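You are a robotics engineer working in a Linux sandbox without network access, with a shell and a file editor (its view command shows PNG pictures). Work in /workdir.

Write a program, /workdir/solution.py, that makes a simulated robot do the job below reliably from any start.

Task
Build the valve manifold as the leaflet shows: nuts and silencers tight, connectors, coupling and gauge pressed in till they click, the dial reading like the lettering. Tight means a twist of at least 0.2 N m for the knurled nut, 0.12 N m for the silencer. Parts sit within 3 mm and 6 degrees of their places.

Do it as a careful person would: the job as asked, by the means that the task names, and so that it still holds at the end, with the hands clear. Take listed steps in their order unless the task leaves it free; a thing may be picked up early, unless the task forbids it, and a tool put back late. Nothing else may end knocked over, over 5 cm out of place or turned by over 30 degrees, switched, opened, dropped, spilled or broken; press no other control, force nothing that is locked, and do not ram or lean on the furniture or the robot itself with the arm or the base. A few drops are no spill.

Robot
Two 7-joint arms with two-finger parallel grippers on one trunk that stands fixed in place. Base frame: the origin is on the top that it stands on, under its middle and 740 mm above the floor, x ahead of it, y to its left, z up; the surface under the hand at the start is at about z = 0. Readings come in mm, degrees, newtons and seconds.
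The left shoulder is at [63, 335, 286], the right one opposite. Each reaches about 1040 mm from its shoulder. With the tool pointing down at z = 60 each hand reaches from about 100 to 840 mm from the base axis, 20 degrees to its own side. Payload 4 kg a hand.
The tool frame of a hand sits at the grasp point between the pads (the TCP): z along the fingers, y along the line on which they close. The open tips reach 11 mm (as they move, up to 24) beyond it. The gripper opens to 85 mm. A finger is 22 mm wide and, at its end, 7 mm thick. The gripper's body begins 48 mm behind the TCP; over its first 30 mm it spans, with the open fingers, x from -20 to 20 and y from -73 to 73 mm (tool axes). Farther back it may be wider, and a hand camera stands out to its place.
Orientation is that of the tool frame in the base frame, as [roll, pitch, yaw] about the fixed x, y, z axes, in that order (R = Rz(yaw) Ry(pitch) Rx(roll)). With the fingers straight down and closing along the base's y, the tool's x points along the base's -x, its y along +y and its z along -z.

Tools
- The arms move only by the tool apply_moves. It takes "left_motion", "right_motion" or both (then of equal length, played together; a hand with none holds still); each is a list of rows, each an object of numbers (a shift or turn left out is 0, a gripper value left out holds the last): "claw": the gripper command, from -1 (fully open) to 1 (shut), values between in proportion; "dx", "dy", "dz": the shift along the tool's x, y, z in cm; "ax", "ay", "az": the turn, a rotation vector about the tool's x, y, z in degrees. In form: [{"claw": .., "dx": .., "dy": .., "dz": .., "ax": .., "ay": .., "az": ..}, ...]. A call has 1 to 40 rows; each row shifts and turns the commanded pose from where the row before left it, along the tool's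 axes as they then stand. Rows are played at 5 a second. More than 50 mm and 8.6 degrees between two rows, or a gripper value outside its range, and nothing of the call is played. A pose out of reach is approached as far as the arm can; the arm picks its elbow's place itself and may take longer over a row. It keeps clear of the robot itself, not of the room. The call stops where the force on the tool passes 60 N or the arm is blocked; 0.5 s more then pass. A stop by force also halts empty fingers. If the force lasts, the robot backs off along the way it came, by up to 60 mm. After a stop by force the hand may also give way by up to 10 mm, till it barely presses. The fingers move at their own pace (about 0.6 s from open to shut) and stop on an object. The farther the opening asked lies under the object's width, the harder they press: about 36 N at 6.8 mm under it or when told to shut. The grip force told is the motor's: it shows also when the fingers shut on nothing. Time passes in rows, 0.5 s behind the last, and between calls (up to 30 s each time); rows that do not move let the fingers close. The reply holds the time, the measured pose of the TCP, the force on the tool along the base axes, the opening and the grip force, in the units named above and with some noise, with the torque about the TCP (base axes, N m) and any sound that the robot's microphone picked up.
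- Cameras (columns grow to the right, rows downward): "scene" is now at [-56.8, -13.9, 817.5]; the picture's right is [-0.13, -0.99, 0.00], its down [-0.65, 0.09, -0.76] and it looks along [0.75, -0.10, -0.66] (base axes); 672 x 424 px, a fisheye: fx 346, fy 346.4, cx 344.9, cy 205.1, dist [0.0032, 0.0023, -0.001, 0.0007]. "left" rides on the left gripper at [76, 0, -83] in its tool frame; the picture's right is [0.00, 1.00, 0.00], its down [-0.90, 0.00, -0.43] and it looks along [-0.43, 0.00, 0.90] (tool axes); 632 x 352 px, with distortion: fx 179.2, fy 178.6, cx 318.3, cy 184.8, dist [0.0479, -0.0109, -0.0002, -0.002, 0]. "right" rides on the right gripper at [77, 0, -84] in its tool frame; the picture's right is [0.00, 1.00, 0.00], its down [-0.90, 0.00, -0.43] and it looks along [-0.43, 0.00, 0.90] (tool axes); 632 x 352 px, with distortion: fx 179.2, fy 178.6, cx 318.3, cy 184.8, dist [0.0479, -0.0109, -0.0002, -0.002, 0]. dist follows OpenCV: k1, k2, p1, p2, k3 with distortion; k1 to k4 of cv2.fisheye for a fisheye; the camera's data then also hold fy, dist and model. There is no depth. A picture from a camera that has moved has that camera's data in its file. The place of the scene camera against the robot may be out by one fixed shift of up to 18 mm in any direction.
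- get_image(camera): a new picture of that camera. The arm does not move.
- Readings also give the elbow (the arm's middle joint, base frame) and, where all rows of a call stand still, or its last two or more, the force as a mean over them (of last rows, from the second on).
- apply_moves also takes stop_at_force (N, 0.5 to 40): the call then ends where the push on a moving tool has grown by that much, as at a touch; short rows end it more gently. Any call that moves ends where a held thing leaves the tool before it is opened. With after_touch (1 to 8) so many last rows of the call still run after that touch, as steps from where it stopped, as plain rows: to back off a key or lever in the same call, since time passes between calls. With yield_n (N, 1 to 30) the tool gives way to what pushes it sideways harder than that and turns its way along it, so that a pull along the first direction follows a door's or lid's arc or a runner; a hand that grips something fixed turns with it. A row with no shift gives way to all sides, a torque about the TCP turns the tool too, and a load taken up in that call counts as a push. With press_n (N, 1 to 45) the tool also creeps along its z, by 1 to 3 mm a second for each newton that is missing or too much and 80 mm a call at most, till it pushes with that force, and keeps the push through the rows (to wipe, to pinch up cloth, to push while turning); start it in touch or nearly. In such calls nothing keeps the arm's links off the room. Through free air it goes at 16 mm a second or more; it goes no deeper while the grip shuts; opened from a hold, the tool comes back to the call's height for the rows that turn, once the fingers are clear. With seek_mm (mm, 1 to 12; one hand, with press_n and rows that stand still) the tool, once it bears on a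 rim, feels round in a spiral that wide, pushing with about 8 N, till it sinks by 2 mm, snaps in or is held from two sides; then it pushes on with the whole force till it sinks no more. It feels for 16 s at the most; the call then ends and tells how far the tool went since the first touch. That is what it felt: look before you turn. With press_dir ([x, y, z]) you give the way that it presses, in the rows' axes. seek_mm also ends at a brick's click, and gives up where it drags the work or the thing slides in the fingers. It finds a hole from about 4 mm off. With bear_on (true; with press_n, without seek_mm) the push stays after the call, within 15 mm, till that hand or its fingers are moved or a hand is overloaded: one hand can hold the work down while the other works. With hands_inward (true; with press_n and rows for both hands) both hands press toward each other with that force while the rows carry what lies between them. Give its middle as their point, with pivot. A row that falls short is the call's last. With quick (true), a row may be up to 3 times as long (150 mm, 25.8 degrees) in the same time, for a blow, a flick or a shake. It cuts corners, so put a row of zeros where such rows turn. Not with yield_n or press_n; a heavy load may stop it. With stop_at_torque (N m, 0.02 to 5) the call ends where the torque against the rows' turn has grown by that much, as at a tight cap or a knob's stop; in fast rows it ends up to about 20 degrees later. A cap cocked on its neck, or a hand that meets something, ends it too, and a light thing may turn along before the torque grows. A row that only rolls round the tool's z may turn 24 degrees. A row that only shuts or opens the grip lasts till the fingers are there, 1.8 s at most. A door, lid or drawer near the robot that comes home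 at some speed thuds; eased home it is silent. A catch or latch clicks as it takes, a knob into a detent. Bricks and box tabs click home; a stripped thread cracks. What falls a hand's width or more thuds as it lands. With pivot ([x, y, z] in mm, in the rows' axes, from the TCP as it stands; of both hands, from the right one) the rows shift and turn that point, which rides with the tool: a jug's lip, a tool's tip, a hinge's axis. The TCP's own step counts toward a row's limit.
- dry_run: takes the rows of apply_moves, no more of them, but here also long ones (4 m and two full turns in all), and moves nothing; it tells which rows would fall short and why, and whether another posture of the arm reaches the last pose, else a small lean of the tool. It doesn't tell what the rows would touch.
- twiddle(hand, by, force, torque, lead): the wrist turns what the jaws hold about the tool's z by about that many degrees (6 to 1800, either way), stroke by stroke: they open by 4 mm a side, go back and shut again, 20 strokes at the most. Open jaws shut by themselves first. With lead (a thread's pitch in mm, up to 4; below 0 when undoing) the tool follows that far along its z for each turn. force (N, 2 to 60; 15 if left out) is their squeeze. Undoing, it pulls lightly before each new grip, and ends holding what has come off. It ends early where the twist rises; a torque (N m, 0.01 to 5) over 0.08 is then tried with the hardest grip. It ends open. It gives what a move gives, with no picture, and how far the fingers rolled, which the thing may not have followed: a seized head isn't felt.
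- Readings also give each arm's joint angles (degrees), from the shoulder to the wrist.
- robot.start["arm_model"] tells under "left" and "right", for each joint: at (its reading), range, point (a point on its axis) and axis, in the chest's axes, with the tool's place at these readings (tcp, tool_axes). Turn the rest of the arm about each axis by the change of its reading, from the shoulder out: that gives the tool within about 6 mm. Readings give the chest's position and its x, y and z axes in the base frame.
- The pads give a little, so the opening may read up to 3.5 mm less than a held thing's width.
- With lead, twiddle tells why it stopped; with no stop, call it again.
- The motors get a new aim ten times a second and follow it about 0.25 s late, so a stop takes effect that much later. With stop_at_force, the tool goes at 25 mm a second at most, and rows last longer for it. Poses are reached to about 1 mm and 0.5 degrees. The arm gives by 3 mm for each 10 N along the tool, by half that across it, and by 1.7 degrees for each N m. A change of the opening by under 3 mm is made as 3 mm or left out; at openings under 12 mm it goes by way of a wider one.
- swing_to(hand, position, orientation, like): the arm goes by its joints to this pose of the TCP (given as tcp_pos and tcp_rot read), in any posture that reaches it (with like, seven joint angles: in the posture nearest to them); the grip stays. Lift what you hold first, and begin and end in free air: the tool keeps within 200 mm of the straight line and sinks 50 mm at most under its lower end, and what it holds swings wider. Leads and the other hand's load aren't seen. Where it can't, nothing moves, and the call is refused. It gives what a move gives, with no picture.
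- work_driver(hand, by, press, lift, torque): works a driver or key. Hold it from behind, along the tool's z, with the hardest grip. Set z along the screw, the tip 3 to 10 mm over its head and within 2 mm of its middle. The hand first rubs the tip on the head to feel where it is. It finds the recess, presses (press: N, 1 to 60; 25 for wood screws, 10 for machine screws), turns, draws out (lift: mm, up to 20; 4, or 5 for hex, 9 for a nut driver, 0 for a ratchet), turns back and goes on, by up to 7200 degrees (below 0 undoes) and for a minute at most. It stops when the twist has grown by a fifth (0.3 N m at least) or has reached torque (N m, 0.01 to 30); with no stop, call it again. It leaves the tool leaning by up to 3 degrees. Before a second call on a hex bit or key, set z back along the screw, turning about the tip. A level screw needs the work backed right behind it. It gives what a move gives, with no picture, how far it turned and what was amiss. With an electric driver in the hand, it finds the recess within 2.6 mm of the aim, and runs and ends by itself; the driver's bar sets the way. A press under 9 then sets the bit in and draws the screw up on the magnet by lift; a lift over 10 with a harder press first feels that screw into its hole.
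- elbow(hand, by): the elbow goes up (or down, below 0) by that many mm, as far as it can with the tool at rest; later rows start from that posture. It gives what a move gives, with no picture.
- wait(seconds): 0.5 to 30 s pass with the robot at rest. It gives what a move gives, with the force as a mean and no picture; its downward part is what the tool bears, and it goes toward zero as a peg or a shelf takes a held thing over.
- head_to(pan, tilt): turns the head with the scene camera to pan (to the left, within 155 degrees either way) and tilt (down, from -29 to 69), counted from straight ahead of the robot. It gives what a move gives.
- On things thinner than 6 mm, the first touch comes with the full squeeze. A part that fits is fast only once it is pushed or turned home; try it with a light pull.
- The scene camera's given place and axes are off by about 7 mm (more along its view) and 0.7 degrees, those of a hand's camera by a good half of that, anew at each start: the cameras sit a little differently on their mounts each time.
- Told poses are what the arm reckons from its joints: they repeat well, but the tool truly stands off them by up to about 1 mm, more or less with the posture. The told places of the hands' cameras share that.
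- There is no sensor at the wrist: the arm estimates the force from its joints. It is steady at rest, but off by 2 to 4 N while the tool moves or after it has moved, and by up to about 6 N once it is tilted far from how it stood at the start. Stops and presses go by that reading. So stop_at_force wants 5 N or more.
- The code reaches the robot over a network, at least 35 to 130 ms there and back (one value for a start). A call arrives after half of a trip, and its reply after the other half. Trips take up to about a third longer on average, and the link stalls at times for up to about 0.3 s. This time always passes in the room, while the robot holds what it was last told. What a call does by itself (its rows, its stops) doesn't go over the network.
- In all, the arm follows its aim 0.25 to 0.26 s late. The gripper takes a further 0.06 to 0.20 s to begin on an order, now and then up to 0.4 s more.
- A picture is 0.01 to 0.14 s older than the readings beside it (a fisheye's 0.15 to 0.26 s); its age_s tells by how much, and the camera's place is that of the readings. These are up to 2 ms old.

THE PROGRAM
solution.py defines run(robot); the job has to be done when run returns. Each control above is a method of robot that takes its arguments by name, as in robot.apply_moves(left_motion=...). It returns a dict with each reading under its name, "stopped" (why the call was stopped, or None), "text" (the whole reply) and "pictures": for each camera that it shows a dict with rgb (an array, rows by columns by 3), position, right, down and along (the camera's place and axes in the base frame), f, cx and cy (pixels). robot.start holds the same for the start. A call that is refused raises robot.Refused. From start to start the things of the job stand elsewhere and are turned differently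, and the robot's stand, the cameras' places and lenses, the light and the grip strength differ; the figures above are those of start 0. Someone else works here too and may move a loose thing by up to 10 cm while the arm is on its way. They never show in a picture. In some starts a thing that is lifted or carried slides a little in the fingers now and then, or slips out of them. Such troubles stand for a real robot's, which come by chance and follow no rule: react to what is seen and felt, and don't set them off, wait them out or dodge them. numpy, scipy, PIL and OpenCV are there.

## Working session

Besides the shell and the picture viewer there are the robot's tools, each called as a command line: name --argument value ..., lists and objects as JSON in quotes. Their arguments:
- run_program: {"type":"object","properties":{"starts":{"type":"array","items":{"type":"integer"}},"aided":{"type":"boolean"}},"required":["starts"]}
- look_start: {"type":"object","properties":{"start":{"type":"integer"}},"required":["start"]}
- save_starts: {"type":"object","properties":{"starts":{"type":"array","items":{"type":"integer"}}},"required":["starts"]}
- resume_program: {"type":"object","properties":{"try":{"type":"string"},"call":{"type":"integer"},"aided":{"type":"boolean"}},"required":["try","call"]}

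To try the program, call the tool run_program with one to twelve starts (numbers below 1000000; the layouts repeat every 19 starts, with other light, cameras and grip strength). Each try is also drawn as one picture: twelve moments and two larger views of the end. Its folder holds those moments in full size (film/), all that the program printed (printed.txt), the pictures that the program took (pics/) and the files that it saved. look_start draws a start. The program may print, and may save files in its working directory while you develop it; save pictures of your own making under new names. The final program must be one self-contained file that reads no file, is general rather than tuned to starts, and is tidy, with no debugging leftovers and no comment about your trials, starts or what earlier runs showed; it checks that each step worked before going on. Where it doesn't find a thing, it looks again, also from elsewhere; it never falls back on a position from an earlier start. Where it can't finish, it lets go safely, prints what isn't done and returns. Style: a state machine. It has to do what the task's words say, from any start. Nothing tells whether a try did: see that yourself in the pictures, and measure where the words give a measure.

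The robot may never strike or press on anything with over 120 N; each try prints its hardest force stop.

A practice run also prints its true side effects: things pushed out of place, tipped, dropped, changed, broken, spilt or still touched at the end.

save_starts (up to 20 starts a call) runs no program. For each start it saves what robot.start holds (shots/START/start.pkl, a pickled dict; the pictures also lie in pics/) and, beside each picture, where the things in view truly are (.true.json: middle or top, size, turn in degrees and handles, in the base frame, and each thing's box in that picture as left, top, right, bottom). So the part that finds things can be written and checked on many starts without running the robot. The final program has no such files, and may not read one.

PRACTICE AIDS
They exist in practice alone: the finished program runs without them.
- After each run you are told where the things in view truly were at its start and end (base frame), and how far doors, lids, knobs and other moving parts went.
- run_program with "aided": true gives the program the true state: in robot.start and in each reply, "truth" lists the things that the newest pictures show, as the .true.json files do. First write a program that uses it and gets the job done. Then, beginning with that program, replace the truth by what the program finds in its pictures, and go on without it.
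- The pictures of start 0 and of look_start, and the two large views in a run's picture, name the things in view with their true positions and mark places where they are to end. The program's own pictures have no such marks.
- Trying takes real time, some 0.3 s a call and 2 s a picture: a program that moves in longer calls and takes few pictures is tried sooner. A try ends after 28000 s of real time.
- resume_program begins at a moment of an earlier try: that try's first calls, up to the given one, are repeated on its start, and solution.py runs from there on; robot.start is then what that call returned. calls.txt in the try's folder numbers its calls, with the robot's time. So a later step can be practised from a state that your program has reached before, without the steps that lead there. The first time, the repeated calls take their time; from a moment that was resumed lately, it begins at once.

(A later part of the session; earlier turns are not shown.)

```bash
cd /workdir; cat src/f_search.py; cat tmp/s.py; cat src/xdev.py
```

```text
# ---------------------------------------------------------------------------
# Finding shapes by their colours
# ---------------------------------------------------------------------------

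# Means and spreads of warmth, greenness and brightness (logarithms), counted from those of the table's wood.
PALETTE = {'wood': [((0, 0, -.1), (.07, .025, .33))],
           'tray': [((-.41, 0, -.35), (.08, .022, .35))],
           'metal': [((-.39, -.045, .1), (.09, .025, .4))],
           'white': [((-.37, -.04, .2), (.09, .025, .4))],
           'grey': [((-.4, -.04, -.3), (.08, .03, .5))],
           'black': [((-.39, -.045, -1.45), (.12, .045, .48))],
           'blue': [((-1.15, -.1, -.5), (.18, .08, .45)), ((-1.22, .22, -.75), (.12, .16, .55))],
           'red': [((.66, -.29, -.3), (.2, .07, .45))],
           'brass': [((.38, .12, -.5), (.22, .055, .5)), ((-.12, .02, .28), (.17, .04, .2))],
           'bronze': [((.47, .1, -.6), (.17, .045, .42))],
           'paper': [((-.32, -.03, .15), (.08, .025, .3))]}
ANYTHING = -1.
MOTLEY = ('paper', 'robot', 'hand', 'wall')


def shades(view):
    """Warmth, greenness and brightness of every pixel against the table in the same picture."""
    if 'shades' not in view.cache:
        L = np.log(cv2.GaussianBlur(view.rgb.astype(np.float32), (0, 0), .6) + 6)
        F = np.stack([L[..., 0] - L[..., 2], L[..., 1] - (L[..., 0] + L[..., 2]) / 2, L.mean(2)], -1)
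        y, x = np.mgrid[:view.rows:6, :view.columns:6].reshape(2, -1)
        ground, some = view.on_level(np.c_[x, y], 0), F[y, x]
        likely = (ground[:, 0] > 0) & (np.hypot(*ground[:, :2].T) < 850) & (some[:, 1] > -.08) & (some[:, 2] > 3.8)
        some = some[likely] if likely.sum() > 100 else some
        F -= np.median(some[np.abs(some[:, 0] - np.percentile(some[:, 0], 85, method='lower')) < .1], axis=0)
        F[..., 0] = np.clip(F[..., 0], -1.25, .9)
        view.cache['shades'] = F
    return view.cache['shades']


def likelihood(features, colour):
    return np.max([-np.log(spread.prod() * 40) - 3.5 * np.log1p((((features - mean) / spread) ** 2).sum(-1) / 4)
                   for mean, spread in np.array(PALETTE[colour], np.float32)], axis=0)


def ball_entry(origin, rays, centres, radii):
    along = rays @ (centres - origin).T
    inside = radii ** 2 - ((centres - origin) ** 2).sum(1) + along ** 2
    return np.where((inside > 0) & (along > 0), along - np.sqrt(np.abs(inside)), np.inf).min(1)


class Backdrop:
    """What a part of a picture would show of the known bodies alone, and how the picture differs from that."""

    def __init__(self, view, bodies, around=None, table='wood', telling=()):
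        self.view, self.telling, self.maps = view, telling, {}
        low, high = vec(0, 0), vec(view.columns, view.rows)
        if around is not None:
            pixels = view.project(around)
            low, high = np.clip(pixels.min(0) - 4, 0, high - 8), np.clip(pixels.max(0) + 4, 8, high)
        self.corner = low.astype(int)
        (x0, y0), (x1, y1) = self.corner, np.maximum(high, low + 8).astype(int)
        self.features = shades(view)[y0:y1, x0:x1]
        y, x = np.mgrid[y0:y1:2, x0:x1:2]
        rays = view.rays(np.c_[x.ravel(), y.ravel()] + .5)
        depth = np.where(rays[:, 2] < -.05, -view.eye[2] / np.minimum(rays[:, 2], -.05), 5000.)
        colours = np.full(len(rays), table, 'U8')
        for shape, T in list(bodies) + view.hands() + [(TRUNK, np.eye(4))]:
            t, index = shape.entry(carry(inverse(T), view.eye), rays @ T[:3, :3])
            nearer = (t > 0) & (t < depth)
            depth[nearer], colours[nearer] = t[nearer], np.array([s.colour for s in shape.solids])[index[nearer]]
        t = ball_entry(view.eye, rays, view.limbs[:, :3], view.limbs[:, 3])
        colours[t < depth], depth = 'robot', np.minimum(t, depth)

        def enlarged(values):
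            return cv2.resize(values.reshape(x.shape).astype(np.float32), None, fx=2, fy=2,
                              interpolation=cv2.INTER_NEAREST)[:y1 - y0, :x1 - x0]
        self.depth = cv2.erode(enlarged(depth), np.ones((3, 3)))
        self.expected = np.full(self.depth.shape, ANYTHING - 2, np.float32)
        for colour in np.unique(colours):
            there = cv2.dilate(enlarged(colours == colour), np.ones((3, 3))) > 0
            fit = likelihood(self.features, colour) if colour in PALETTE else ANYTHING
            self.expected = np.where(there, np.maximum(self.expected, fit), self.expected)
        self.telling_nothing = cv2.dilate(enlarged(np.isin(colours, MOTLEY)), np.ones((5, 5))) > 0
        self.maps['known'] = np.clip(self.expected - ANYTHING, -2, 0).astype(np.float32)

    def evidence(self, colour, points):
        """How much better the picture fits this colour at the points than it fits the known bodies."""
        if colour not in self.maps:
            fit = likelihood(self.features, colour) if colour in PALETTE else self.expected
            self.maps[colour] = np.clip(fit - self.expected, -3, 3).astype(np.float32)
            self.maps[colour] *= 3 if colour in self.telling else 1
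            self.maps[colour][self.telling_nothing] = np.minimum(self.maps[colour][self.telling_nothing], 0)
        local = carry(inverse(self.view.pose), points)
        pixels = self.view.lens(local)
        shown = self.view.within(pixels, 1) & (local[..., 2] > 10)
        shown &= np.linalg.norm(local, axis=-1) < sample(self.depth, pixels - self.corner) + 6
        return np.where(shown, sample(self.maps[colour], pixels - self.corner), np.float32(0))


def facing_skin(view, shape, T):
    """The shape's skin points that face the camera, with their sizes in pixels and their colours."""
    points, normals, areas, colours = shape.skin
    to_eye = carry(inverse(T), view.eye) - points
    distance = np.linalg.norm(to_eye, axis=1)
    sizes = areas * (to_eye * normals).sum(1) * view.focal[0] ** 2 / distance ** 3
    index = np.flatnonzero(sizes > 0)
    index = index[~hidden(view.eye, carry(T, points[index] + .7 * normals[index]), [(shape, T)])]
    return carry(T, points[index]), sizes[index], colours[index]


def support(backdrops, shape, T):
    """Evidence for the shape at this pose, summed over its pixels, and the number of these."""
    total = count = 0.
    for backdrop in backdrops:
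        points, sizes, colours = facing_skin(backdrop.view, shape, T)
        for colour in np.unique(colours):
            evidence = backdrop.evidence(colour, points[colours == colour])
            total += evidence @ sizes[colours == colour]
            count += (evidence != 0) @ sizes[colours == colour]
    return total, count


def climb(merit, T, centre, steps):
    """Shifts and turns a pose about a point of its shape for as long as its merit grows."""
    best = merit(T)
    for mm, degrees in steps:
        moves = [shift(*centre) @ nudged(HERE, sign * move) @ shift(*-centre)
                 for move in np.diag([mm] * 3 + [degrees] * 3) for sign in (1, -1)]
        for _ in range(3):
            before = best
            for move in moves:
                value = merit(T @ move)
                if value > best:
                    best, T = value, T @ move
            if best == before:
                break
    return T


def scan(backdrops, shape, poses, half, step):
    """Slides each pose over a level grid of this half width; gives the evidence and the shifts of the grid."""
    n = np.maximum(np.round(np.ones(2) * half / step), 1).astype(int)
    centre = poses[0][:3, 3] * (1, 1, 0)
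    margin = math.ceil(max(np.abs(carry(T, shape.corners) - centre)[:, :2].max() for T in poses) / step) + 1
    grid = step * np.stack(np.meshgrid(*(np.arange(-k - margin, k + margin + 1) for k in n), [0], indexing='ij'), -1)
    totals = np.zeros((len(poses), *(2 * n + 1)), np.float32)
    for backdrop in backdrops:
        layers = {}
        for total, T in zip(totals, poses):
            points, sizes, colours = facing_skin(backdrop.view, shape, T)
            cells = np.round((points - centre) / step).astype(int) + (margin, margin, 0)
            for (i, j, level), size, colour in zip(cells.tolist(), sizes.tolist(), colours.tolist()):
                if (colour, level) not in layers:
                    layers[colour, level] = backdrop.evidence(colour, centre + grid[:, :, 0] + (0, 0, level * step))
                total += size * layers[colour, level][i:i + total.shape[0], j:j + total.shape[1]]
    return totals.reshape(len(poses), -1), grid[margin:-margin, margin:-margin].reshape(-1, 3)


def best_poses(backdrops, shape, poses, half, step):
    """Each of the poses at its likeliest place within the half width, the likeliest first."""
    totals, shifts = scan(backdrops, shape, poses, half, step)
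    return [moved(poses[i], shifts[totals[i].argmax()]) for i in np.argsort(-totals.max(1))]


@functools.lru_cache(maxsize=None)
def surround(shape):
    """A ring of ground about a shape; where a part lies by itself, that shows nothing strange."""
    return Shape([block((-5, 5), (-5, 5), (-1, 0), 'known', frame=turn(2, a) @ shift(shape.radius + 10))
                  for a in range(0, 360, 20)], spacing=8)


def best_places(backdrops, shape, poses, half, step, count):
    """The likeliest poses at a number of places that lie apart."""
    totals, shifts = scan(backdrops, shape, poses, half, step)
    ring = shift(*carry(poses[0], shape.middle)[:2], carry(poses[0], shape.corners)[:, 2].min())
    evidence, found = totals.max(0) + scan(backdrops, surround(shape), [ring], half, step)[0][0], []
    while len(found) < count and evidence.max() > 0:
        k = evidence.argmax()
        found.append(moved(poses[totals[:, k].argmax()], shifts[k]))
        evidence[np.linalg.norm(shifts - shifts[k], axis=1) < 30] = 0
    return found
exec(open('/workdir/tmp/dev.py').read())
INV={v:k for k,v in NAMES.items()}; INV['wall']=WALL
def rundir(r): return glob.glob(f'/workdir/runs/{r}*')[0]
def shots(r):
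    S=pickle.load(open(rundir(r)+'/shots.pkl','rb')); V=[]
    class L:
        def __len__(s): return len(S)
        def __getitem__(s,i):
            if isinstance(i,slice): return [s[k] for k in range(*i.indices(len(S)))]
            d=S[i]
            if 'v' not in d: v=mkview(d,dict(d['mounts'])); v.tag=d['tag']; v.raw=d; v.number=i; d['v']=v
            return d['v']
    return L()
def bench_of(v):
    b=Bench(); P=v.raw['bench']; b.places={INV[k]:T for k,T in P['places'].items()}
    for k,pl,local,home,*rest in P['parts']:
        kind=KINDS[k]; p=Part(kind,pl and (kind.seats if pl[0]=='seat' else kind.pockets)[pl[1]],local); p.is_home=home; b.parts.append(p)
    return b
def share(V,mounts=None):
    m=dict(mounts or V[-1].mounts)
    for v in V: v.mounts=m
    return V
def shown(v,b=None,sc=1.5,box=None,extra=(),**k):
    b=b or bench_of(v); return overlay(v,[x for x in b.bodies() if x[0] not in (WALL,)]+list(extra),sc,box,**k)
def around(v,p,r=50):
    px=v.project(np.asarray(p)+r*CUBE*(1,1,.6)); c=v.project(np.asarray(p,float)[None])[0]; h=max(np.abs(px-c).max()*.75,20)
    a=np.clip(c-h,0,[v.columns-10,v.rows-10]).astype(int); b=np.clip(c+h,10,[v.columns,v.rows]).astype(int); return (a[0],a[1],b[0],b[1])
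class FakeRig:
    def __init__(s,v): s.v=v; s.readings=v.raw; s.mounts=v.mounts
    tool=Rig.tool; joints=Rig.joints; width=Rig.width; limbs=Rig.limbs
def crew(v,b=None):
    p=Pilot(FakeRig(v),b or bench_of(v)); p.arm=v.camera; p.margin=18.; d=v.raw
    if d['hold']: p.hold=Hold(KINDS[d['kind']].shape,*d['hold'])
    return p,Scout(p)
def dst(s):
    t = s.tool
    return f"lean{angle_between(t[:3,2],-UP):.0f}{'^' if t[2,0]>0 else 'v'} sl{math.degrees(math.asin(abs(t[2,1]))):.0f} op{s.opening-s.hold.width:.0f} arc{s.arc} at{s.pose[:3,3].round()}"


import pickle, time, traceback, inspect as _inspect
np.set_printoptions(precision=1, suppress=True, linewidth=200)
SHOTS, EXTRA, _log, JOB = [], {}, [], []
_print = print
def log(*a):
    if not _log: _log.append(open('log.txt', 'w'))
    _log[0].write(' '.join(map(str, a)) + '\n'); _log[0].flush()
def print(*a):
    log('!!', *a); _print(f"t{JOB[0].rig.readings['time']:.0f}", *a)
def desc(T): return f"p{np.round(T[:3,3],1)} yaw{heading(T):.1f} tilt{angle_between(T[:3,2],UP):.1f}"
def _pack(b):
    names = {**NAMES, WALL: 'wall'}
    def pl(p):
        return None if p.place is None else ('seat', p.kind.seats.index(p.place)) if p.place in p.kind.seats else ('pocket', p.kind.pockets.index(p.place))
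    return dict(places={names[f]: T for f, T in b.places.items()}, parts=[(KINDS.index(p.kind), pl(p), p.local, p.is_home) for p in b.parts])
_look = Rig.look
def _kept_look(rig, camera):
    v = _look(rig, camera); j = JOB[0]
    d = {k: x for k, x in rig.readings.items() if k not in ('pictures', 'arm_model', 'text')}
    pic = dict(rig.readings['pictures'][camera]); pic['png'] = cv2.imencode('.png', pic.pop('rgb'))[1]
    h = j.pilot.hold
    d.update(cam=camera, tag=STATE[0], pic=pic, bench=_pack(j.bench), kind=j.kind and KINDS.index(j.kind), hold=h and (h.tool, h.width), mounts=dict(rig.mounts))
    SHOTS.append(d); v.number = len(SHOTS) - 1
    log(f'    look #{v.number} {camera}')
    return v
Rig.look = _kept_look
CALLS, STATE = [0], ['']
_call = Rig.call
def _logged_call(rig, control, **kw):
    CALLS[0] += 1
    try: r = _call(rig, control, **kw)
    except rig.robot.Refused as e:
        log('    REFUSED', control, str(e)[:200]); raise
    arm = kw.get('hand') or ('left' if 'left_motion' in kw else 'right')
    if r.get('stopped') or r.get('heard') or 'press_n' in kw or control == 'twiddle':
        ex = {k: x for k, x in r.items() if k not in rig.robot.start and k not in ('heard', 'stopped', 'text', 'pictures')}
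        log(f"    c{CALLS[0]} {control} {({k: x for k, x in kw.items() if not k.endswith('motion') and k not in ('hand', 'press_dir', 'like', 'position', 'orientation')})} z{r[arm + '_tcp_pos'][2]} F{r[arm + '_wrist_force']} w{r[arm + '_gripper_width']} stop:{str(r.get('stopped'))[:70]} heard:{r.get('heard')} ")
    return r
Rig.call = _logged_call
def dst(s):
    t = s.tool
    return f"lean{angle_between(t[:3,2],-UP):.0f}{'^' if t[2,0]>0 else 'v'} sl{math.degrees(math.asin(abs(t[2,1]))):.0f} op{s.opening-s.hold.width:.0f} arc{s.arc} at{s.pose[:3,3].round()}"
def _state(name):
    f = getattr(Job, name)
    @functools.wraps(f)
    def g(self):
        STATE[0] = name; t = time.process_time()
        log(f"[{self.rig.readings['time']:.0f}s c{CALLS[0]}] {name} {self.kind.name if self.kind else ''} {self.arm}")
        if self.rig.readings['time'] > LIMIT and name == 'choose': return self.finish
        r = f(self)
        if name == 'choose' and r == self.approach:
            m = self.move; p = m.put.place
            log(f"  PLAN {m.arm} c{m.cost:.0f} w{m.take.hold.width:.0f} {'seat' if p in self.kind.seats else 'pocket' if p in self.kind.pockets else 'table'} | {dst(m.take)} | {dst(m.put)} cpu{time.process_time() - t:.0f}")
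        if name == 'inspect':
            for f_, T in self.bench.places.items(): log('  ', NAMES.get(f_, 'wall'), desc(T))
            for p in self.bench.parts[12:]: log('  ', p.kind.name, 'pocket' if p.place else 'loose', desc(self.bench.pose(p)))
            log('   missing', [k.name for k in self.bench.missing()])
        if name == 'verify': log('  ->', 'lost' if self.part not in self.bench.parts else 'HOME' if self.part.is_home else 'standing')
        return r
    setattr(Job, name, g)
for _n in 'survey inspect examine search look_again choose approach grasp lift drag carry rethink insert back_off press tighten release verify recover let_go check_all finish'.split(): _state(_n)
def _after(cls, name, fn):
    f = getattr(cls, name)
    @functools.wraps(f)
    def g(self, *a, **k):
        before = fn(self, a, None, None); r = f(self, *a, **k); fn(self, a, r, [before]); return r
    setattr(cls, name, g)
def _true(pilot, held):
    if held is None: return ''
    T = pilot.tool @ held; m = carry(T, pilot.hold.shape.middle)
    c = [(np.linalg.norm(np.array(t['centre']) - m), n, t) for n, t in enumerate(pilot.rig.readings.get('truth') or []) if 'centre' in t]
    if not c or min(c)[0] > 22: return ''
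    t = min(c)[2]
    return f"TRUE{np.array(t['centre']) - m} tilt {t['tilt']}/{tilt(T):.0f}"
def _fix(name):
    def fn(b, a, r, before):
        if before is None: return b.places.get(a[0])
        d = offset(before[0], b.places[a[0]]) if before[0] is not None else np.zeros(6)
        if len(a) < 3 or len(a[2]) > 1: log(f'    {name} {NAMES[a[0]][-5:]} m{r:.2f} d{d[[0, 1, 5]]}')
    return fn
_after(Bench, 'refit', _fix('refit')); _after(Bench, 'seek_fixture', _fix('seek'))
_after(Bench, 'calibrate', lambda b, a, r, before: before and log(f'    calibrate n{len(r)}', offset(HERE, a[0][0].mounts[a[0][0].camera])))
_after(Bench, 'adjust', lambda b, a, r, before: before and log('    adjust', offset(HERE, a[0][0].mounts[a[0][0].camera])))
_after(Bench, 'add', lambda b, a, r, before: before and log('    add', a[0].kind.name, desc(a[1]), 'placed' if a[0].place else 'loose'))
_after(Scout, 'measure_hold', lambda s, a, r, before: before and log('    hold', None if r is None else np.r_[(r - inverse(s.pilot.hold.tool))[:3, 3], rotvec(r[:3, :3] @ s.pilot.hold.tool[:3, :3])], getattr(s, 'note', ''), _true(s.pilot, r)))
_after(Scout, 'standing', lambda s, a, r, before: before and STATE[0] in ('verify', 'check_all') and log('    standing', a[0].name, r and f'c{r.colour:.1f} m{r.match:.2f} {offset(a[2], r.pose)}'))
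_after(Spot, 'judge', lambda s, a, r, before: before and _inspect.stack()[2].function == 'sight_part' and log(f'    part c{r.colour:.1f} m{r.match:.2f} {offset(a[0], r.pose)}'))
_after(Spot, 'identify', lambda s, a, r, before: before and r.merit > 0 and log(f'    identify {s.kind.name} c{r.colour:.1f} m{r.match:.2f} M{r.merit:.2f} {desc(r.pose)}'))
_after(Pilot, 'feel', lambda s, a, r, before: before and log(f'    feel short{r:.1f} miss{(s.tool - a[0])[:2, 3]}', f'h{JOB[0].height():.1f}' if s.hold else ''))
_after(Pilot, 'press', lambda s, a, r, before: before and s.hold and log(f'    pressed h{JOB[0].height():.1f} off{(s.tool - JOB[0].goal())[:2, 3]}'))
_after(Rig, 'grip', lambda s, a, r, before: before and a[1] == 0 and log(f'    grip {r}'))
_needle = dial_turn
def dial_turn(views, poses):
    r = _needle(views, poses); log('    needle', r); return r
def run(robot):
    JOB.append(Job(robot))
    if 'RESUME' in globals():
        d = pickle.loads(RESUME); j = JOB[0]; inv = {v: k for k, v in NAMES.items()}; inv['wall'] = WALL
        j.bench.places = {inv[k]: T for k, T in d['bench']['places'].items()}
        for k, pl, local, home in d['bench']['parts']:
            p = Part(KINDS[k], pl and (KINDS[k].seats if pl[0] == 'seat' else KINDS[k].pockets)[pl[1]], local); p.is_home = p.is_fast = home; p.is_examined = True; j.bench.parts.append(p)
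        j.rig.mounts.update(d['mounts']); j.pilot.arm = d['cam']; j.scout.calibrated = {a for a in ARMS if not np.allclose(d['mounts'][a], HERE)}
        j.pilot.margin, j.is_surveyed = 18., True; j.survey = j.choose
        if 'HACK' in globals(): HACK(j)
    try: JOB[0].run()
    except Exception:
        log(traceback.format_exc()); _print(traceback.format_exc()[-900:])
    finally:
        pickle.dump(SHOTS, open('shots.pkl', 'wb')); log('END', JOB[0].rig.readings['time'])
```

```bash
cd /workdir; cat src/c_vision.py
```

```text
# ---------------------------------------------------------------------------
# Pictures and the fitting of shapes to their edges
# ---------------------------------------------------------------------------

MOUNT_ERROR = vec(5, 5, 9, .6, .6, .6)


class View:
    """One picture with its camera; mount holds the corrections of the cameras' told poses."""

    def __init__(self, camera, picture, mounts, tools, widths, limbs):
        self.camera, self.mounts, self.tools, self.widths, self.limbs = camera, mounts, tools, widths, limbs
        self.rgb = np.asarray(picture['rgb'])
        self.rows, self.columns = self.rgb.shape[:2]
        u, _, v = np.linalg.svd(np.c_[picture['right'], picture['down'], picture['along']])
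        self.told = pose(picture['position'], u @ v)
        self.focal = vec(picture['f'], picture.get('fy', picture['f']))
        self.centre = vec(picture['cx'], picture['cy'])
        self.dist = np.zeros(5)
        self.dist[:len(picture.get('dist', []))] = picture.get('dist', [])
        self.fisheye = picture.get('model') == 'fisheye'
        self.cache, self.load = {}, []

    @property
    def pose(self):
        return self.told @ self.mounts[self.camera]

    @property
    def eye(self):
        return self.pose[:3, 3]

    @property
    def tones(self):
        """The picture on a scale that keeps edges between dark faces."""
        if 'tones' not in self.cache:
            self.cache['tones'] = cv2.GaussianBlur(np.sqrt(self.rgb.astype(np.float32) + 8), (0, 0), .6)
        return self.cache['tones']

    def lens(self, Q):
        """Pixels of points given in the camera's own axes."""
        depth = np.maximum(Q[..., 2], 1e-3)
        x, y = Q[..., 0] / depth, Q[..., 1] / depth
        r2 = x * x + y * y
        if self.fisheye:
            r = np.sqrt(r2) + 1e-9
            a = np.arctan(r)
            s = a * np.polyval(np.r_[self.dist[3::-1], 1.], a * a) / r
            return np.stack([x * s, y * s], -1) * self.focal + self.centre
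        k1, k2, p1, p2, k3 = self.dist
        r2 = np.minimum(r2, 4.5)
        s = 1 + r2 * (k1 + r2 * (k2 + r2 * k3))
        xy = [x * s + 2 * p1 * x * y + p2 * (r2 + 2 * x * x), y * s + p1 * (r2 + 2 * y * y) + 2 * p2 * x * y]
        return np.stack(xy, -1) * self.focal + self.centre

    def project(self, points):
        return self.lens(carry(inverse(self.pose), points))

    def rays(self, pixels):
        K = np.array([[self.focal[0], 0, self.centre[0]], [0, self.focal[1], self.centre[1]], [0, 0, 1]])
        pixels = np.asarray(pixels, float).reshape(-1, 1, 2)
        if self.fisheye:
            xy = cv2.fisheye.undistortPoints(pixels, K, self.dist[:4])
        else:
            xy = cv2.undistortPoints(pixels, K, self.dist)
        return unit(np.c_[xy.reshape(-1, 2), np.ones(len(pixels))]) @ self.pose[:3, :3].T

    def on_level(self, pixels, z):
        rays = self.rays(pixels)
        return self.eye + rays * ((z - self.eye[2]) / np.minimum(rays[:, 2:], -1e-3))

    def within(self, pixels, margin=3):
        return ((pixels > margin) & (pixels < vec(self.columns, self.rows) - 1 - margin)).all(-1)

    def hands(self):
        """The two grippers as they stood for this picture, and what they held."""
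        return [(hand_shape(round(self.widths[arm])), self.tools[arm]) for arm in ARMS] + self.load


def sample(image, pixels):
    """Bilinear samples of an image at an array of pixels."""
    flat = np.asarray(pixels, np.float32).reshape(-1, 2)
    padded = np.resize(flat, ((len(flat) // 512 + 1) * 512, 2)) if len(flat) else np.zeros((512, 2), np.float32)
    values = cv2.remap(image, padded.reshape(-1, 512, 2), None, cv2.INTER_LINEAR, borderMode=cv2.BORDER_REPLICATE)
    return values.reshape(len(padded), -1)[:len(flat)].reshape(np.shape(pixels)[:-1] + image.shape[2:])


def hidden(eye, points, bodies, slack=1.):
    """Which of the points lie behind one of the (shape, pose) bodies."""
    result = np.zeros(len(points), bool)
    if not len(points):
        return result
    reach = np.linalg.norm(points - eye, axis=1)
    directions = (points - eye) / reach[:, None]
    for shape, T in bodies:
        to_middle = carry(T, shape.middle) - eye
        along = np.clip(directions @ to_middle, 0, reach)
        near = np.linalg.norm(directions * along[:, None] - to_middle, axis=1) < shape.radius
        near = np.flatnonzero(near & ~result)
        if len(near):
            t, _ = shape.entry(carry(inverse(T), eye), directions[near] @ T[:3, :3])
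            result[near] = (t > 0) & (t < reach[near] - slack)
    return result


def visible_edges(view, shape, T, others):
    """Indices of the shape's edge samples that the view shows, and which of them are outlines."""
    eye = carry(inverse(T), view.eye)
    to_eye = unit(eye - shape.points)
    first, second = (shape.first * to_eye).sum(1), (shape.second * to_eye).sum(1)
    outline = (first > 0) != (second > 0)
    crease = shape.is_crease & (first > 0) & (second > 0)
    keep = np.where(shape.is_mark, first > .25, outline | crease)
    keep &= np.abs((shape.tangents * to_eye).sum(1)) < .95
    index = np.flatnonzero(keep)
    points = carry(T, shape.points[index])
    inside = view.within(view.project(points)) & (points[:, 2] > -1.5)
    index, points = index[inside], points[inside]
    lifted = points + (.25 * (shape.first + shape.second)[index]) @ T[:3, :3].T
    shown = ~hidden(view.eye, lifted, [(shape, T)] + list(others), .5)
    return index[shown], outline[index[shown]]


def find_edges(view, pixels, normals, reach):
    """Offsets along the normals to the likeliest edges of the picture, with their strengths."""
    steps = np.arange(-reach - 1.5, reach + 1.6, .5)
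    along = normals[:, ::-1] * vec(1, -1)
    line = pixels[:, None] + steps[None, :, None] * normals[:, None]
    profile = sum(sample(view.tones, line + k * along[:, None]) for k in (-1, 0, 1)) / 3
    slope = np.linalg.norm(profile[:, 2:] - profile[:, :-2], axis=2)
    left, middle, right = slope[:, :-2], slope[:, 1:-1], slope[:, 2:]
    places = steps[2:-2]
    peak = (middle >= left) & (middle > right) & (middle > .22)
    merit = np.where(peak, np.sqrt(middle) * np.exp(-.5 * (places / (.8 * reach)) ** 2), 0)
    rows, best = np.arange(len(pixels)), merit.argmax(1)
    a, b, c = left[rows, best], middle[rows, best], right[rows, best]
    fine = np.clip(.25 * (a - c) / np.minimum(a - 2 * b + c, -1e-6), -.3, .3)
    return places[best] + fine, np.where(merit[rows, best] > 0, b, 0.)


class Fit:
    """A shape whose pose is sought, in the room or (with a holder) in that hand's tool frame.

    sigma is the expected error of T: shifts along and turns about the axes of that frame.
    """

    def __init__(self, shape, T, sigma, holder=None):
        self.shape, self.pose, self.prior, self.holder = shape, T, T, holder
        self.sigma = np.asarray(sigma, float)
        self.match = self.seen = 0.

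    def stiffness(self):
        axes = np.kron(np.eye(2), self.pose[:3, :3])
        return axes.T @ np.diag(self.sigma ** -2) @ axes

    def in_room(self, view):
        return view.tools[self.holder] @ self.pose if self.holder else self.pose


def edge_equations(view, fit, index, reach):
    """Residuals in pixels, weights, and derivatives by the shape's pose and by the camera's."""
    shape = fit.shape
    M = inverse(view.pose) @ fit.in_room(view)
    P = shape.points[index]
    Q = carry(M, P)
    pixels = view.lens(Q)
    J = np.stack([(view.lens(Q + .01 * e) - pixels) / .01 for e in np.eye(3)], -1)
    tangents = np.einsum('nij,nj->ni', J, shape.tangents[index] @ M[:3, :3].T)
    normals = unit(tangents[:, ::-1] * vec(1, -1))
    residual, strength = find_edges(view, pixels, normals, reach)
    by_q = np.einsum('ni,nij->nj', normals, J)
    by_p = by_q @ M[:3, :3]
    by_shape = np.c_[by_p, np.radians(np.cross(P, by_p))]
    by_camera = -np.c_[by_q, np.radians(np.cross(Q, by_q))]
    length = shape.weights[index] * np.minimum(np.linalg.norm(tangents, axis=1), 1.5)
    return residual, length, np.minimum(strength, 1.), by_shape, by_camera


def refine(fits, views, others=(), reaches=(5, 3, 2, 1.5, 1.5), cameras=()):
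    """Draws the shapes' edges onto those of the pictures; the mounts of the named cameras are corrected along."""
    size = 6 * (len(fits) + len(cameras))
    shown = {}
    for step, reach in enumerate(reaches):
        H, g = np.zeros((size, size)), np.zeros(size)
        for i, fit in enumerate(fits):
            matched = total = 0.
            for k, view in enumerate(views):
                if step % 2 == 0:
                    rest = [(f.shape, f.in_room(view)) for f in fits if f is not fit]
                    rest += list(others) + view.hands()
                    shown[i, k] = visible_edges(view, fit.shape, fit.in_room(view), rest)
                index, outline = shown[i, k]
                if len(index) < 4:
                    continue
                r, length, strength, by_shape, by_camera = edge_equations(view, fit, index, reach)
                length = length * np.where(outline | fit.shape.is_mark[index], 1., .4)
                w = length * strength / (1 + (r / (.35 * reach)) ** 2) ** 2
                matched += (length * (strength > 0) * (np.abs(r) < 1.)).sum()
                total += length.sum()
                slots, J = np.arange(6 * i, 6 * i + 6), by_shape
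                if view.camera in cameras:
                    first = 6 * (len(fits) + cameras.index(view.camera))
                    slots, J = np.r_[slots, first:first + 6], np.c_[by_shape, by_camera]
                H[np.ix_(slots, slots)] += J.T @ (J * w[:, None])
                g[slots] += J.T @ (w * r)
            fit.seen, fit.match = total, matched / max(total, 1e-6)
        pulls = [(offset(f.pose, f.prior), f.stiffness()) for f in fits]
        pulls += [(offset(views[0].mounts[n], HERE), np.diag(MOUNT_ERROR ** -2)) for n in cameras]
        for i, (pull, stiffness) in enumerate(pulls):
            H[6 * i:6 * i + 6, 6 * i:6 * i + 6] += stiffness
            g[6 * i:6 * i + 6] += stiffness @ pull
        delta = np.linalg.solve(H, g)
        for i, fit in enumerate(fits):
            fit.pose = nudged(fit.pose, delta[6 * i:6 * i + 6])
        for i, name in enumerate(cameras, len(fits)):
            views[0].mounts[name] = nudged(views[0].mounts[name], delta[6 * i:6 * i + 6])
    return fits


def fit_mount(views, fit, sightings, others):
    """Corrects a hand camera's mount from pictures of one shape; sightings are its poses as each alone shows it."""
    camera, mounts, corners = views[0].camera, views[0].mounts, fit.shape.solids[0].corners
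    pixels = [view.project(carry(T, corners)) for view, T in zip(views, sightings)]

    def errors(x):
        mounts[camera], fit.pose = nudged(HERE, x[:6] * MOUNT_ERROR), fit.prior @ flat_pose(*x[6:])
        misses = [view.project(carry(fit.pose, corners)) - seen for view, seen in zip(views, pixels)]
        return np.r_[np.ravel(misses) / 3, x[:6]]
    errors(least_squares(errors, np.zeros(9), loss='soft_l1').x)
    refine([fit], views, others, (5, 4, 3, 3, 2, 2, 1.5, 1.5, 1.5), [camera])
```

```bash
cd /workdir; cat src/j_pilot.py src/h_bench.py
```

```text
# ---------------------------------------------------------------------------
# Moving the acting arm
# ---------------------------------------------------------------------------

class Setback(Exception):
    """A step hasn't worked."""


def other(arm):
    return ARMS[1 - ARMS.index(arm)]


class Pilot:
    """Takes the acting arm about while the other one waits out of the way."""

    def __init__(self, rig, bench):
        self.rig, self.bench, self.arm = rig, bench, ARMS[0]
        self.margin, self.refused, self.way_out, self.hold = 50., [], [], None

    @property
    def tool(self):
        return self.rig.tool(self.arm)

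    def load(self, arm):
        return self.hold.load() if self.hold and arm == self.arm else finger_balls(round(self.rig.width(arm)))

    def space(self, arm, *but):
        """The space of an arm as things stand."""
        return Space(arm, self.bench.bodies(*but), self.rig.limbs(other(arm)), self.rig.joints(arm), self.refused)

    def spaces(self, *but):
        """The acting arm's space, and that of the other one once the acting arm is parked."""
        spaces = {arm: self.space(arm, *but) for arm in (self.arm, other(self.arm))}
        for joints in self.parking(self.arm)[:1]:
            hand = hand_balls(forward(self.arm, joints)[2], FULL_OPENING)
            spaces[other(self.arm)].other_arm = np.r_[link_balls(self.arm, joints), hand]
        return spaces

    def parking(self, arm):
        """Postures near the shoulder, those farthest from the work first."""
        space = self.space(arm)
        work = np.array([self.bench.places[fixture][:3, 3] for fixture in WORK])
        postures = [space.outward(azimuth, 250, 380) for azimuth in range(-80, 81, 10)]
        postures = [q for q in postures if q is not None and space.arm_clearance([q], finger_balls(85)) > 45]
        return sorted(postures, key=lambda q: -np.linalg.norm(work - forward(arm, q)[1], axis=1).min())

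    def park(self, arm):
        for joints in self.parking(arm):
            if travel(joints, self.rig.joints(arm)) < 12:
                return
            if self.space(arm).route(joints, self.load(arm), self.margin):
                return self.go(forward(arm, joints)[2], joints, arm)

    def go(self, T, joints, arm=None):
        """Through free air to a tool pose in a given posture."""
        arm = arm or self.arm
        stations = self.space(arm).route(joints, self.load(arm), self.margin)
        try:
            if stations is None:
                raise Setback('there is no free way')
            for q in stations:
                self.swing(arm, T if q is stations[-1] else forward(arm, q)[2], q)
        except self.rig.robot.Refused as refusal:
            stations = None
            raise Setback(str(refusal)) from refusal
        finally:
            self.refused += [(arm, T)] * (stations is None)

    def swing(self, arm, T, joints):
        """A swing that is refused is tried in halves."""
        start = self.rig.joints(arm)
        try:
            if not self.rig.swing(arm, T, joints):
                raise Setback(self.rig.readings['stopped'])
        except self.rig.robot.Refused:
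            if travel(start, joints) < 30:
                raise
            self.swing(arm, forward(arm, (start + joints) / 2)[2], (start + joints) / 2)
            self.swing(arm, T, joints)

    def straight(self, T, step=25., **guards):
        if not self.rig.move(self.arm, T, step, **guards):
            raise Setback(self.rig.readings['stopped'])

    def feel(self, T, force=7.):
        """Straight toward a pose until the hand touches something; tells how far short it has stopped."""
        direction = unit((T - self.rig.aims[self.arm])[:3, 3])
        self.rig.move(self.arm, T, 4., stop_at_force=force)
        return (T - self.tool)[:3, 3] @ direction

    def true_to(self, T):
        """The aim that brings the tool to this pose, given by how much it misses its present aim."""
        return moved(T, np.clip((self.rig.aims[self.arm] - self.tool)[:3, 3], -1.5, 1.5))

    def press(self, rows, force, **options):
        """Plays rows while the tool pushes straight down."""
        reply = self.rig.play(self.arm, rows, press_n=force, press_dir=(-self.tool[2, :3]).tolist(), **options)
        self.rig.aims[self.arm] = self.tool
        return reply

    def withdraw(self):
        while self.way_out:
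            self.straight(self.way_out.pop(0))

    def look(self):
        self.rig.play(self.arm, [STILL])
        return self.rig.look(self.arm)

    def look_at(self, target, distance, unlike=(), obliquity=10.):
        """A view of the target from a place unlike those of some other views; None if there is no such place."""
        for _ in range(3):
            point = self.space(self.arm).viewpoint(target, distance, self.load(self.arm), self.margin,
                                                   [view.tools[view.camera] for view in unlike], obliquity)
            if point is None:
                break
            known = len(self.refused)
            try:
                self.go(*point)
                return self.look()
            except Setback:
                if len(self.refused) == known:
                    raise
        return None

    def look_round(self, targets, distance, obliquity=25.):
        """Views of the targets, each from another side."""
        views = []
        for target in targets:
            views += filter(None, [self.look_at(target, distance, views[-3:], obliquity)])
        return views


# ---------------------------------------------------------------------------
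# What is known of the bench
# ---------------------------------------------------------------------------

GOOD_MATCH, FAIR_MATCH = .72, .45
NAMES = {PLATE: 'manifold plate', VALVE_TRAY: 'tray of valve parts', FITTING_TRAY: 'tray of fittings',
         LEAFLET: 'leaflet'}
APRONS = {fixture: Shape([block(x, y, (-1, 0), 'wood')], spacing=50) for fixture, x, y in (
    (PLATE, (-155, 155), (-80, 80)), (LEAFLET, (-250, 250), (-40, 0)),
    (VALVE_TRAY, (-102, 102), (-142, 142)), (FITTING_TRAY, (-102, 102), (-142, 142)))}


class Part:
    """A part in a pocket or on a seat, with its pose on that fixture; or a loose one, with its pose in the room."""

    def __init__(self, kind, place=None, local=None):
        self.kind, self.place, self.local = kind, place, local
        self.is_examined, self.is_fast, self.is_home = place is not None, False, False
        self.turned, self.seatings = 0., 0

    @property
    def base(self):
        return self.place and self.place.base


class Bench:
    def __init__(self):
        self.places, self.parts, self.last_seen = {}, [], None

    def pose(self, thing):
        """The pose of a part or a place in the room."""
        return thing.local if thing.base is None else self.places[thing.base] @ thing.local

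    def bodies(self, *but):
        """Every known thing as (shape, pose), but for some parts, or some fixtures with what is on them."""
        parts = [p for p in self.parts if p not in but and p.base in (None, *self.places)
                 and (p.base is None or p.base not in but)]
        return ([(shape, T) for shape, T in self.places.items() if shape not in but]
                + [(part.kind.shape, self.pose(part)) for part in parts])

    def add(self, part, T, place=None):
        part.place = place
        self.parts.append(part)
        self.correct(part, T)

    def correct(self, part, T):
        part.local = T if part.base is None else inverse(self.places[part.base]) @ T

    def lose(self, part):
        self.last_seen = carry(self.pose(part), part.kind.shape.middle)
        self.parts.remove(part)

    def missing(self):
        """A kind for each part whose place isn't known."""
        return [kind for kind in KINDS for _ in kind.seats[sum(part.kind is kind for part in self.parts):]]

    def open_seats(self, kind):
        return [seat for seat in kind.seats if not any(part.place is seat and part.is_home for part in self.parts)]

    def is_free(self, place):
        return all(part.place is not place for part in self.parts)

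    def outfit(self, fixture):
        """A fixture and the parts on it, as bodies in its own frame."""
        return [(fixture, HERE)] + [(part.kind.shape, part.local) for part in self.parts if part.base is fixture]

    def refit(self, fixture, views):
        """Corrects a fixture's place by some millimetres; tells how well its edges match."""
        fit = Fit(joined(self.outfit(fixture), 3.5), self.places[fixture], on_level(3, 1.5))
        self.places[fixture] = refine([fit], views, self.bodies(fixture), (5, 4, 3, 2, 1.5, 1.5))[0].pose
        return fit.match

    def seek_fixture(self, fixture, views, poses, half, step):
        """Finds a fixture within a half width of the poses; tells how well its edges match."""
        others, outfit = self.bodies(fixture), self.outfit(fixture)
        setting = joined(outfit + [(APRONS[fixture], HERE)], max(fixture.spacing, 7))
        backdrops = [Backdrop(view, others, table='any', telling=('red', 'blue')) for view in views]
        shape, fits = joined(outfit, max(fixture.spacing / 2, 3.5)), []
        for T in best_poses(backdrops, setting, poses, half, step)[:2] + poses * (len(poses) == 1):
            fits += refine([Fit(shape, T, on_level(20, 6))], views, others, (10, 8, 6, 4, 3, 2, 2))
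        fit = max(fits, key=lambda fit: fit.match)
        if fixture is not LEAFLET and any(gap(T, poses[0])[1] > 170 for T in poses):
            turned_round, = refine([Fit(shape, fit.pose @ turn(2, 180), on_level(5, 2))], views, others, (3, 2, 2))
            fit = max(fit, turned_round, key=lambda fit: fit.match)
        self.places[fixture] = fit.pose
        return fit.match

    def calibrate(self, views):
        """Corrects a hand camera's mount and the plate's place from pictures of the plate; gives those that agree."""
        shape, others = joined(self.outfit(PLATE), 3.5), self.bodies(PLATE)
        for half, depths in ((44, (0, -16, 16)), (8, [0])):
            start, sightings = self.places[PLATE], {}
            for view in views:
                self.seek_fixture(PLATE, [view], [start], half, 4)
                T, self.places[PLATE] = self.places[PLATE], start
                fits = [Fit(shape, moved(T, depth * unit(T[:3, 3] - view.eye)), anyhow(12, 1.5)) for depth in depths]
                fit = max((refine([fit], [view], others, (9, 7, 5, 4, 3, 2, 2, 1.5))[0] for fit in fits),
                          key=lambda fit: fit.match)
                if fit.match > GOOD_MATCH:
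                    sightings[view] = fit.pose
            if len(sightings) < 2:
                return []
            fit = Fit(shape, start, on_level(10, 3))
            fit_mount(list(sightings), fit, list(sightings.values()), others)
            self.places[PLATE] = fit.pose
        return [view for view in sightings
                if refine([Fit(shape, fit.pose, on_level(.1, .1))], [view], others, [1.5])[0].match > GOOD_MATCH]

    def adjust(self, views):
        """Corrects a hand camera's mount along with the places of all the fixtures that the pictures show well."""
        fits = {f: Fit(joined(self.outfit(f), 3.5), self.places[f], on_level(3, 1)) for f in WORK}
        fits = {f: fit for f, fit in fits.items() if refine([fit], views, self.bodies(f))[0].match > .6}
        refine(list(fits.values()), views, self.bodies(*fits), (3, 3, 2, 2, 1.5, 1.5), [views[0].camera])
        self.places.update({f: fit.pose for f, fit in fits.items()})

    def seek_wall(self, views):
        """Finds the wall where the table ends behind the leaflet."""
        backdrops = [Backdrop(view, self.bodies(WALL), table='any') for view in views]
        x, y = np.meshgrid(np.arange(-500, 1100, 10.), np.arange(150, 450, 4.))
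        lines = []
        for angle in range(-12, 13):
            T = self.places[LEAFLET] @ turn(2, angle)
            points, steps = carry(T, np.stack([x, y, 0 * x], -1)), 0
            for backdrop in backdrops:
                seen = backdrop.evidence('wood', points) != 0
                wood = sample(shades(backdrop.view), backdrop.view.project(points)) @ vec(1, 0, .25)
                steps += np.where(seen[:-4] & seen[4:], np.clip(wood[:-4] - wood[4:], -.3, .3), 0).sum(1)
            lines.append((steps.max(), angle, T @ shift(y=y[steps.argmax() + 2, 0])))
        self.places[WALL] = max(lines)[2]
```

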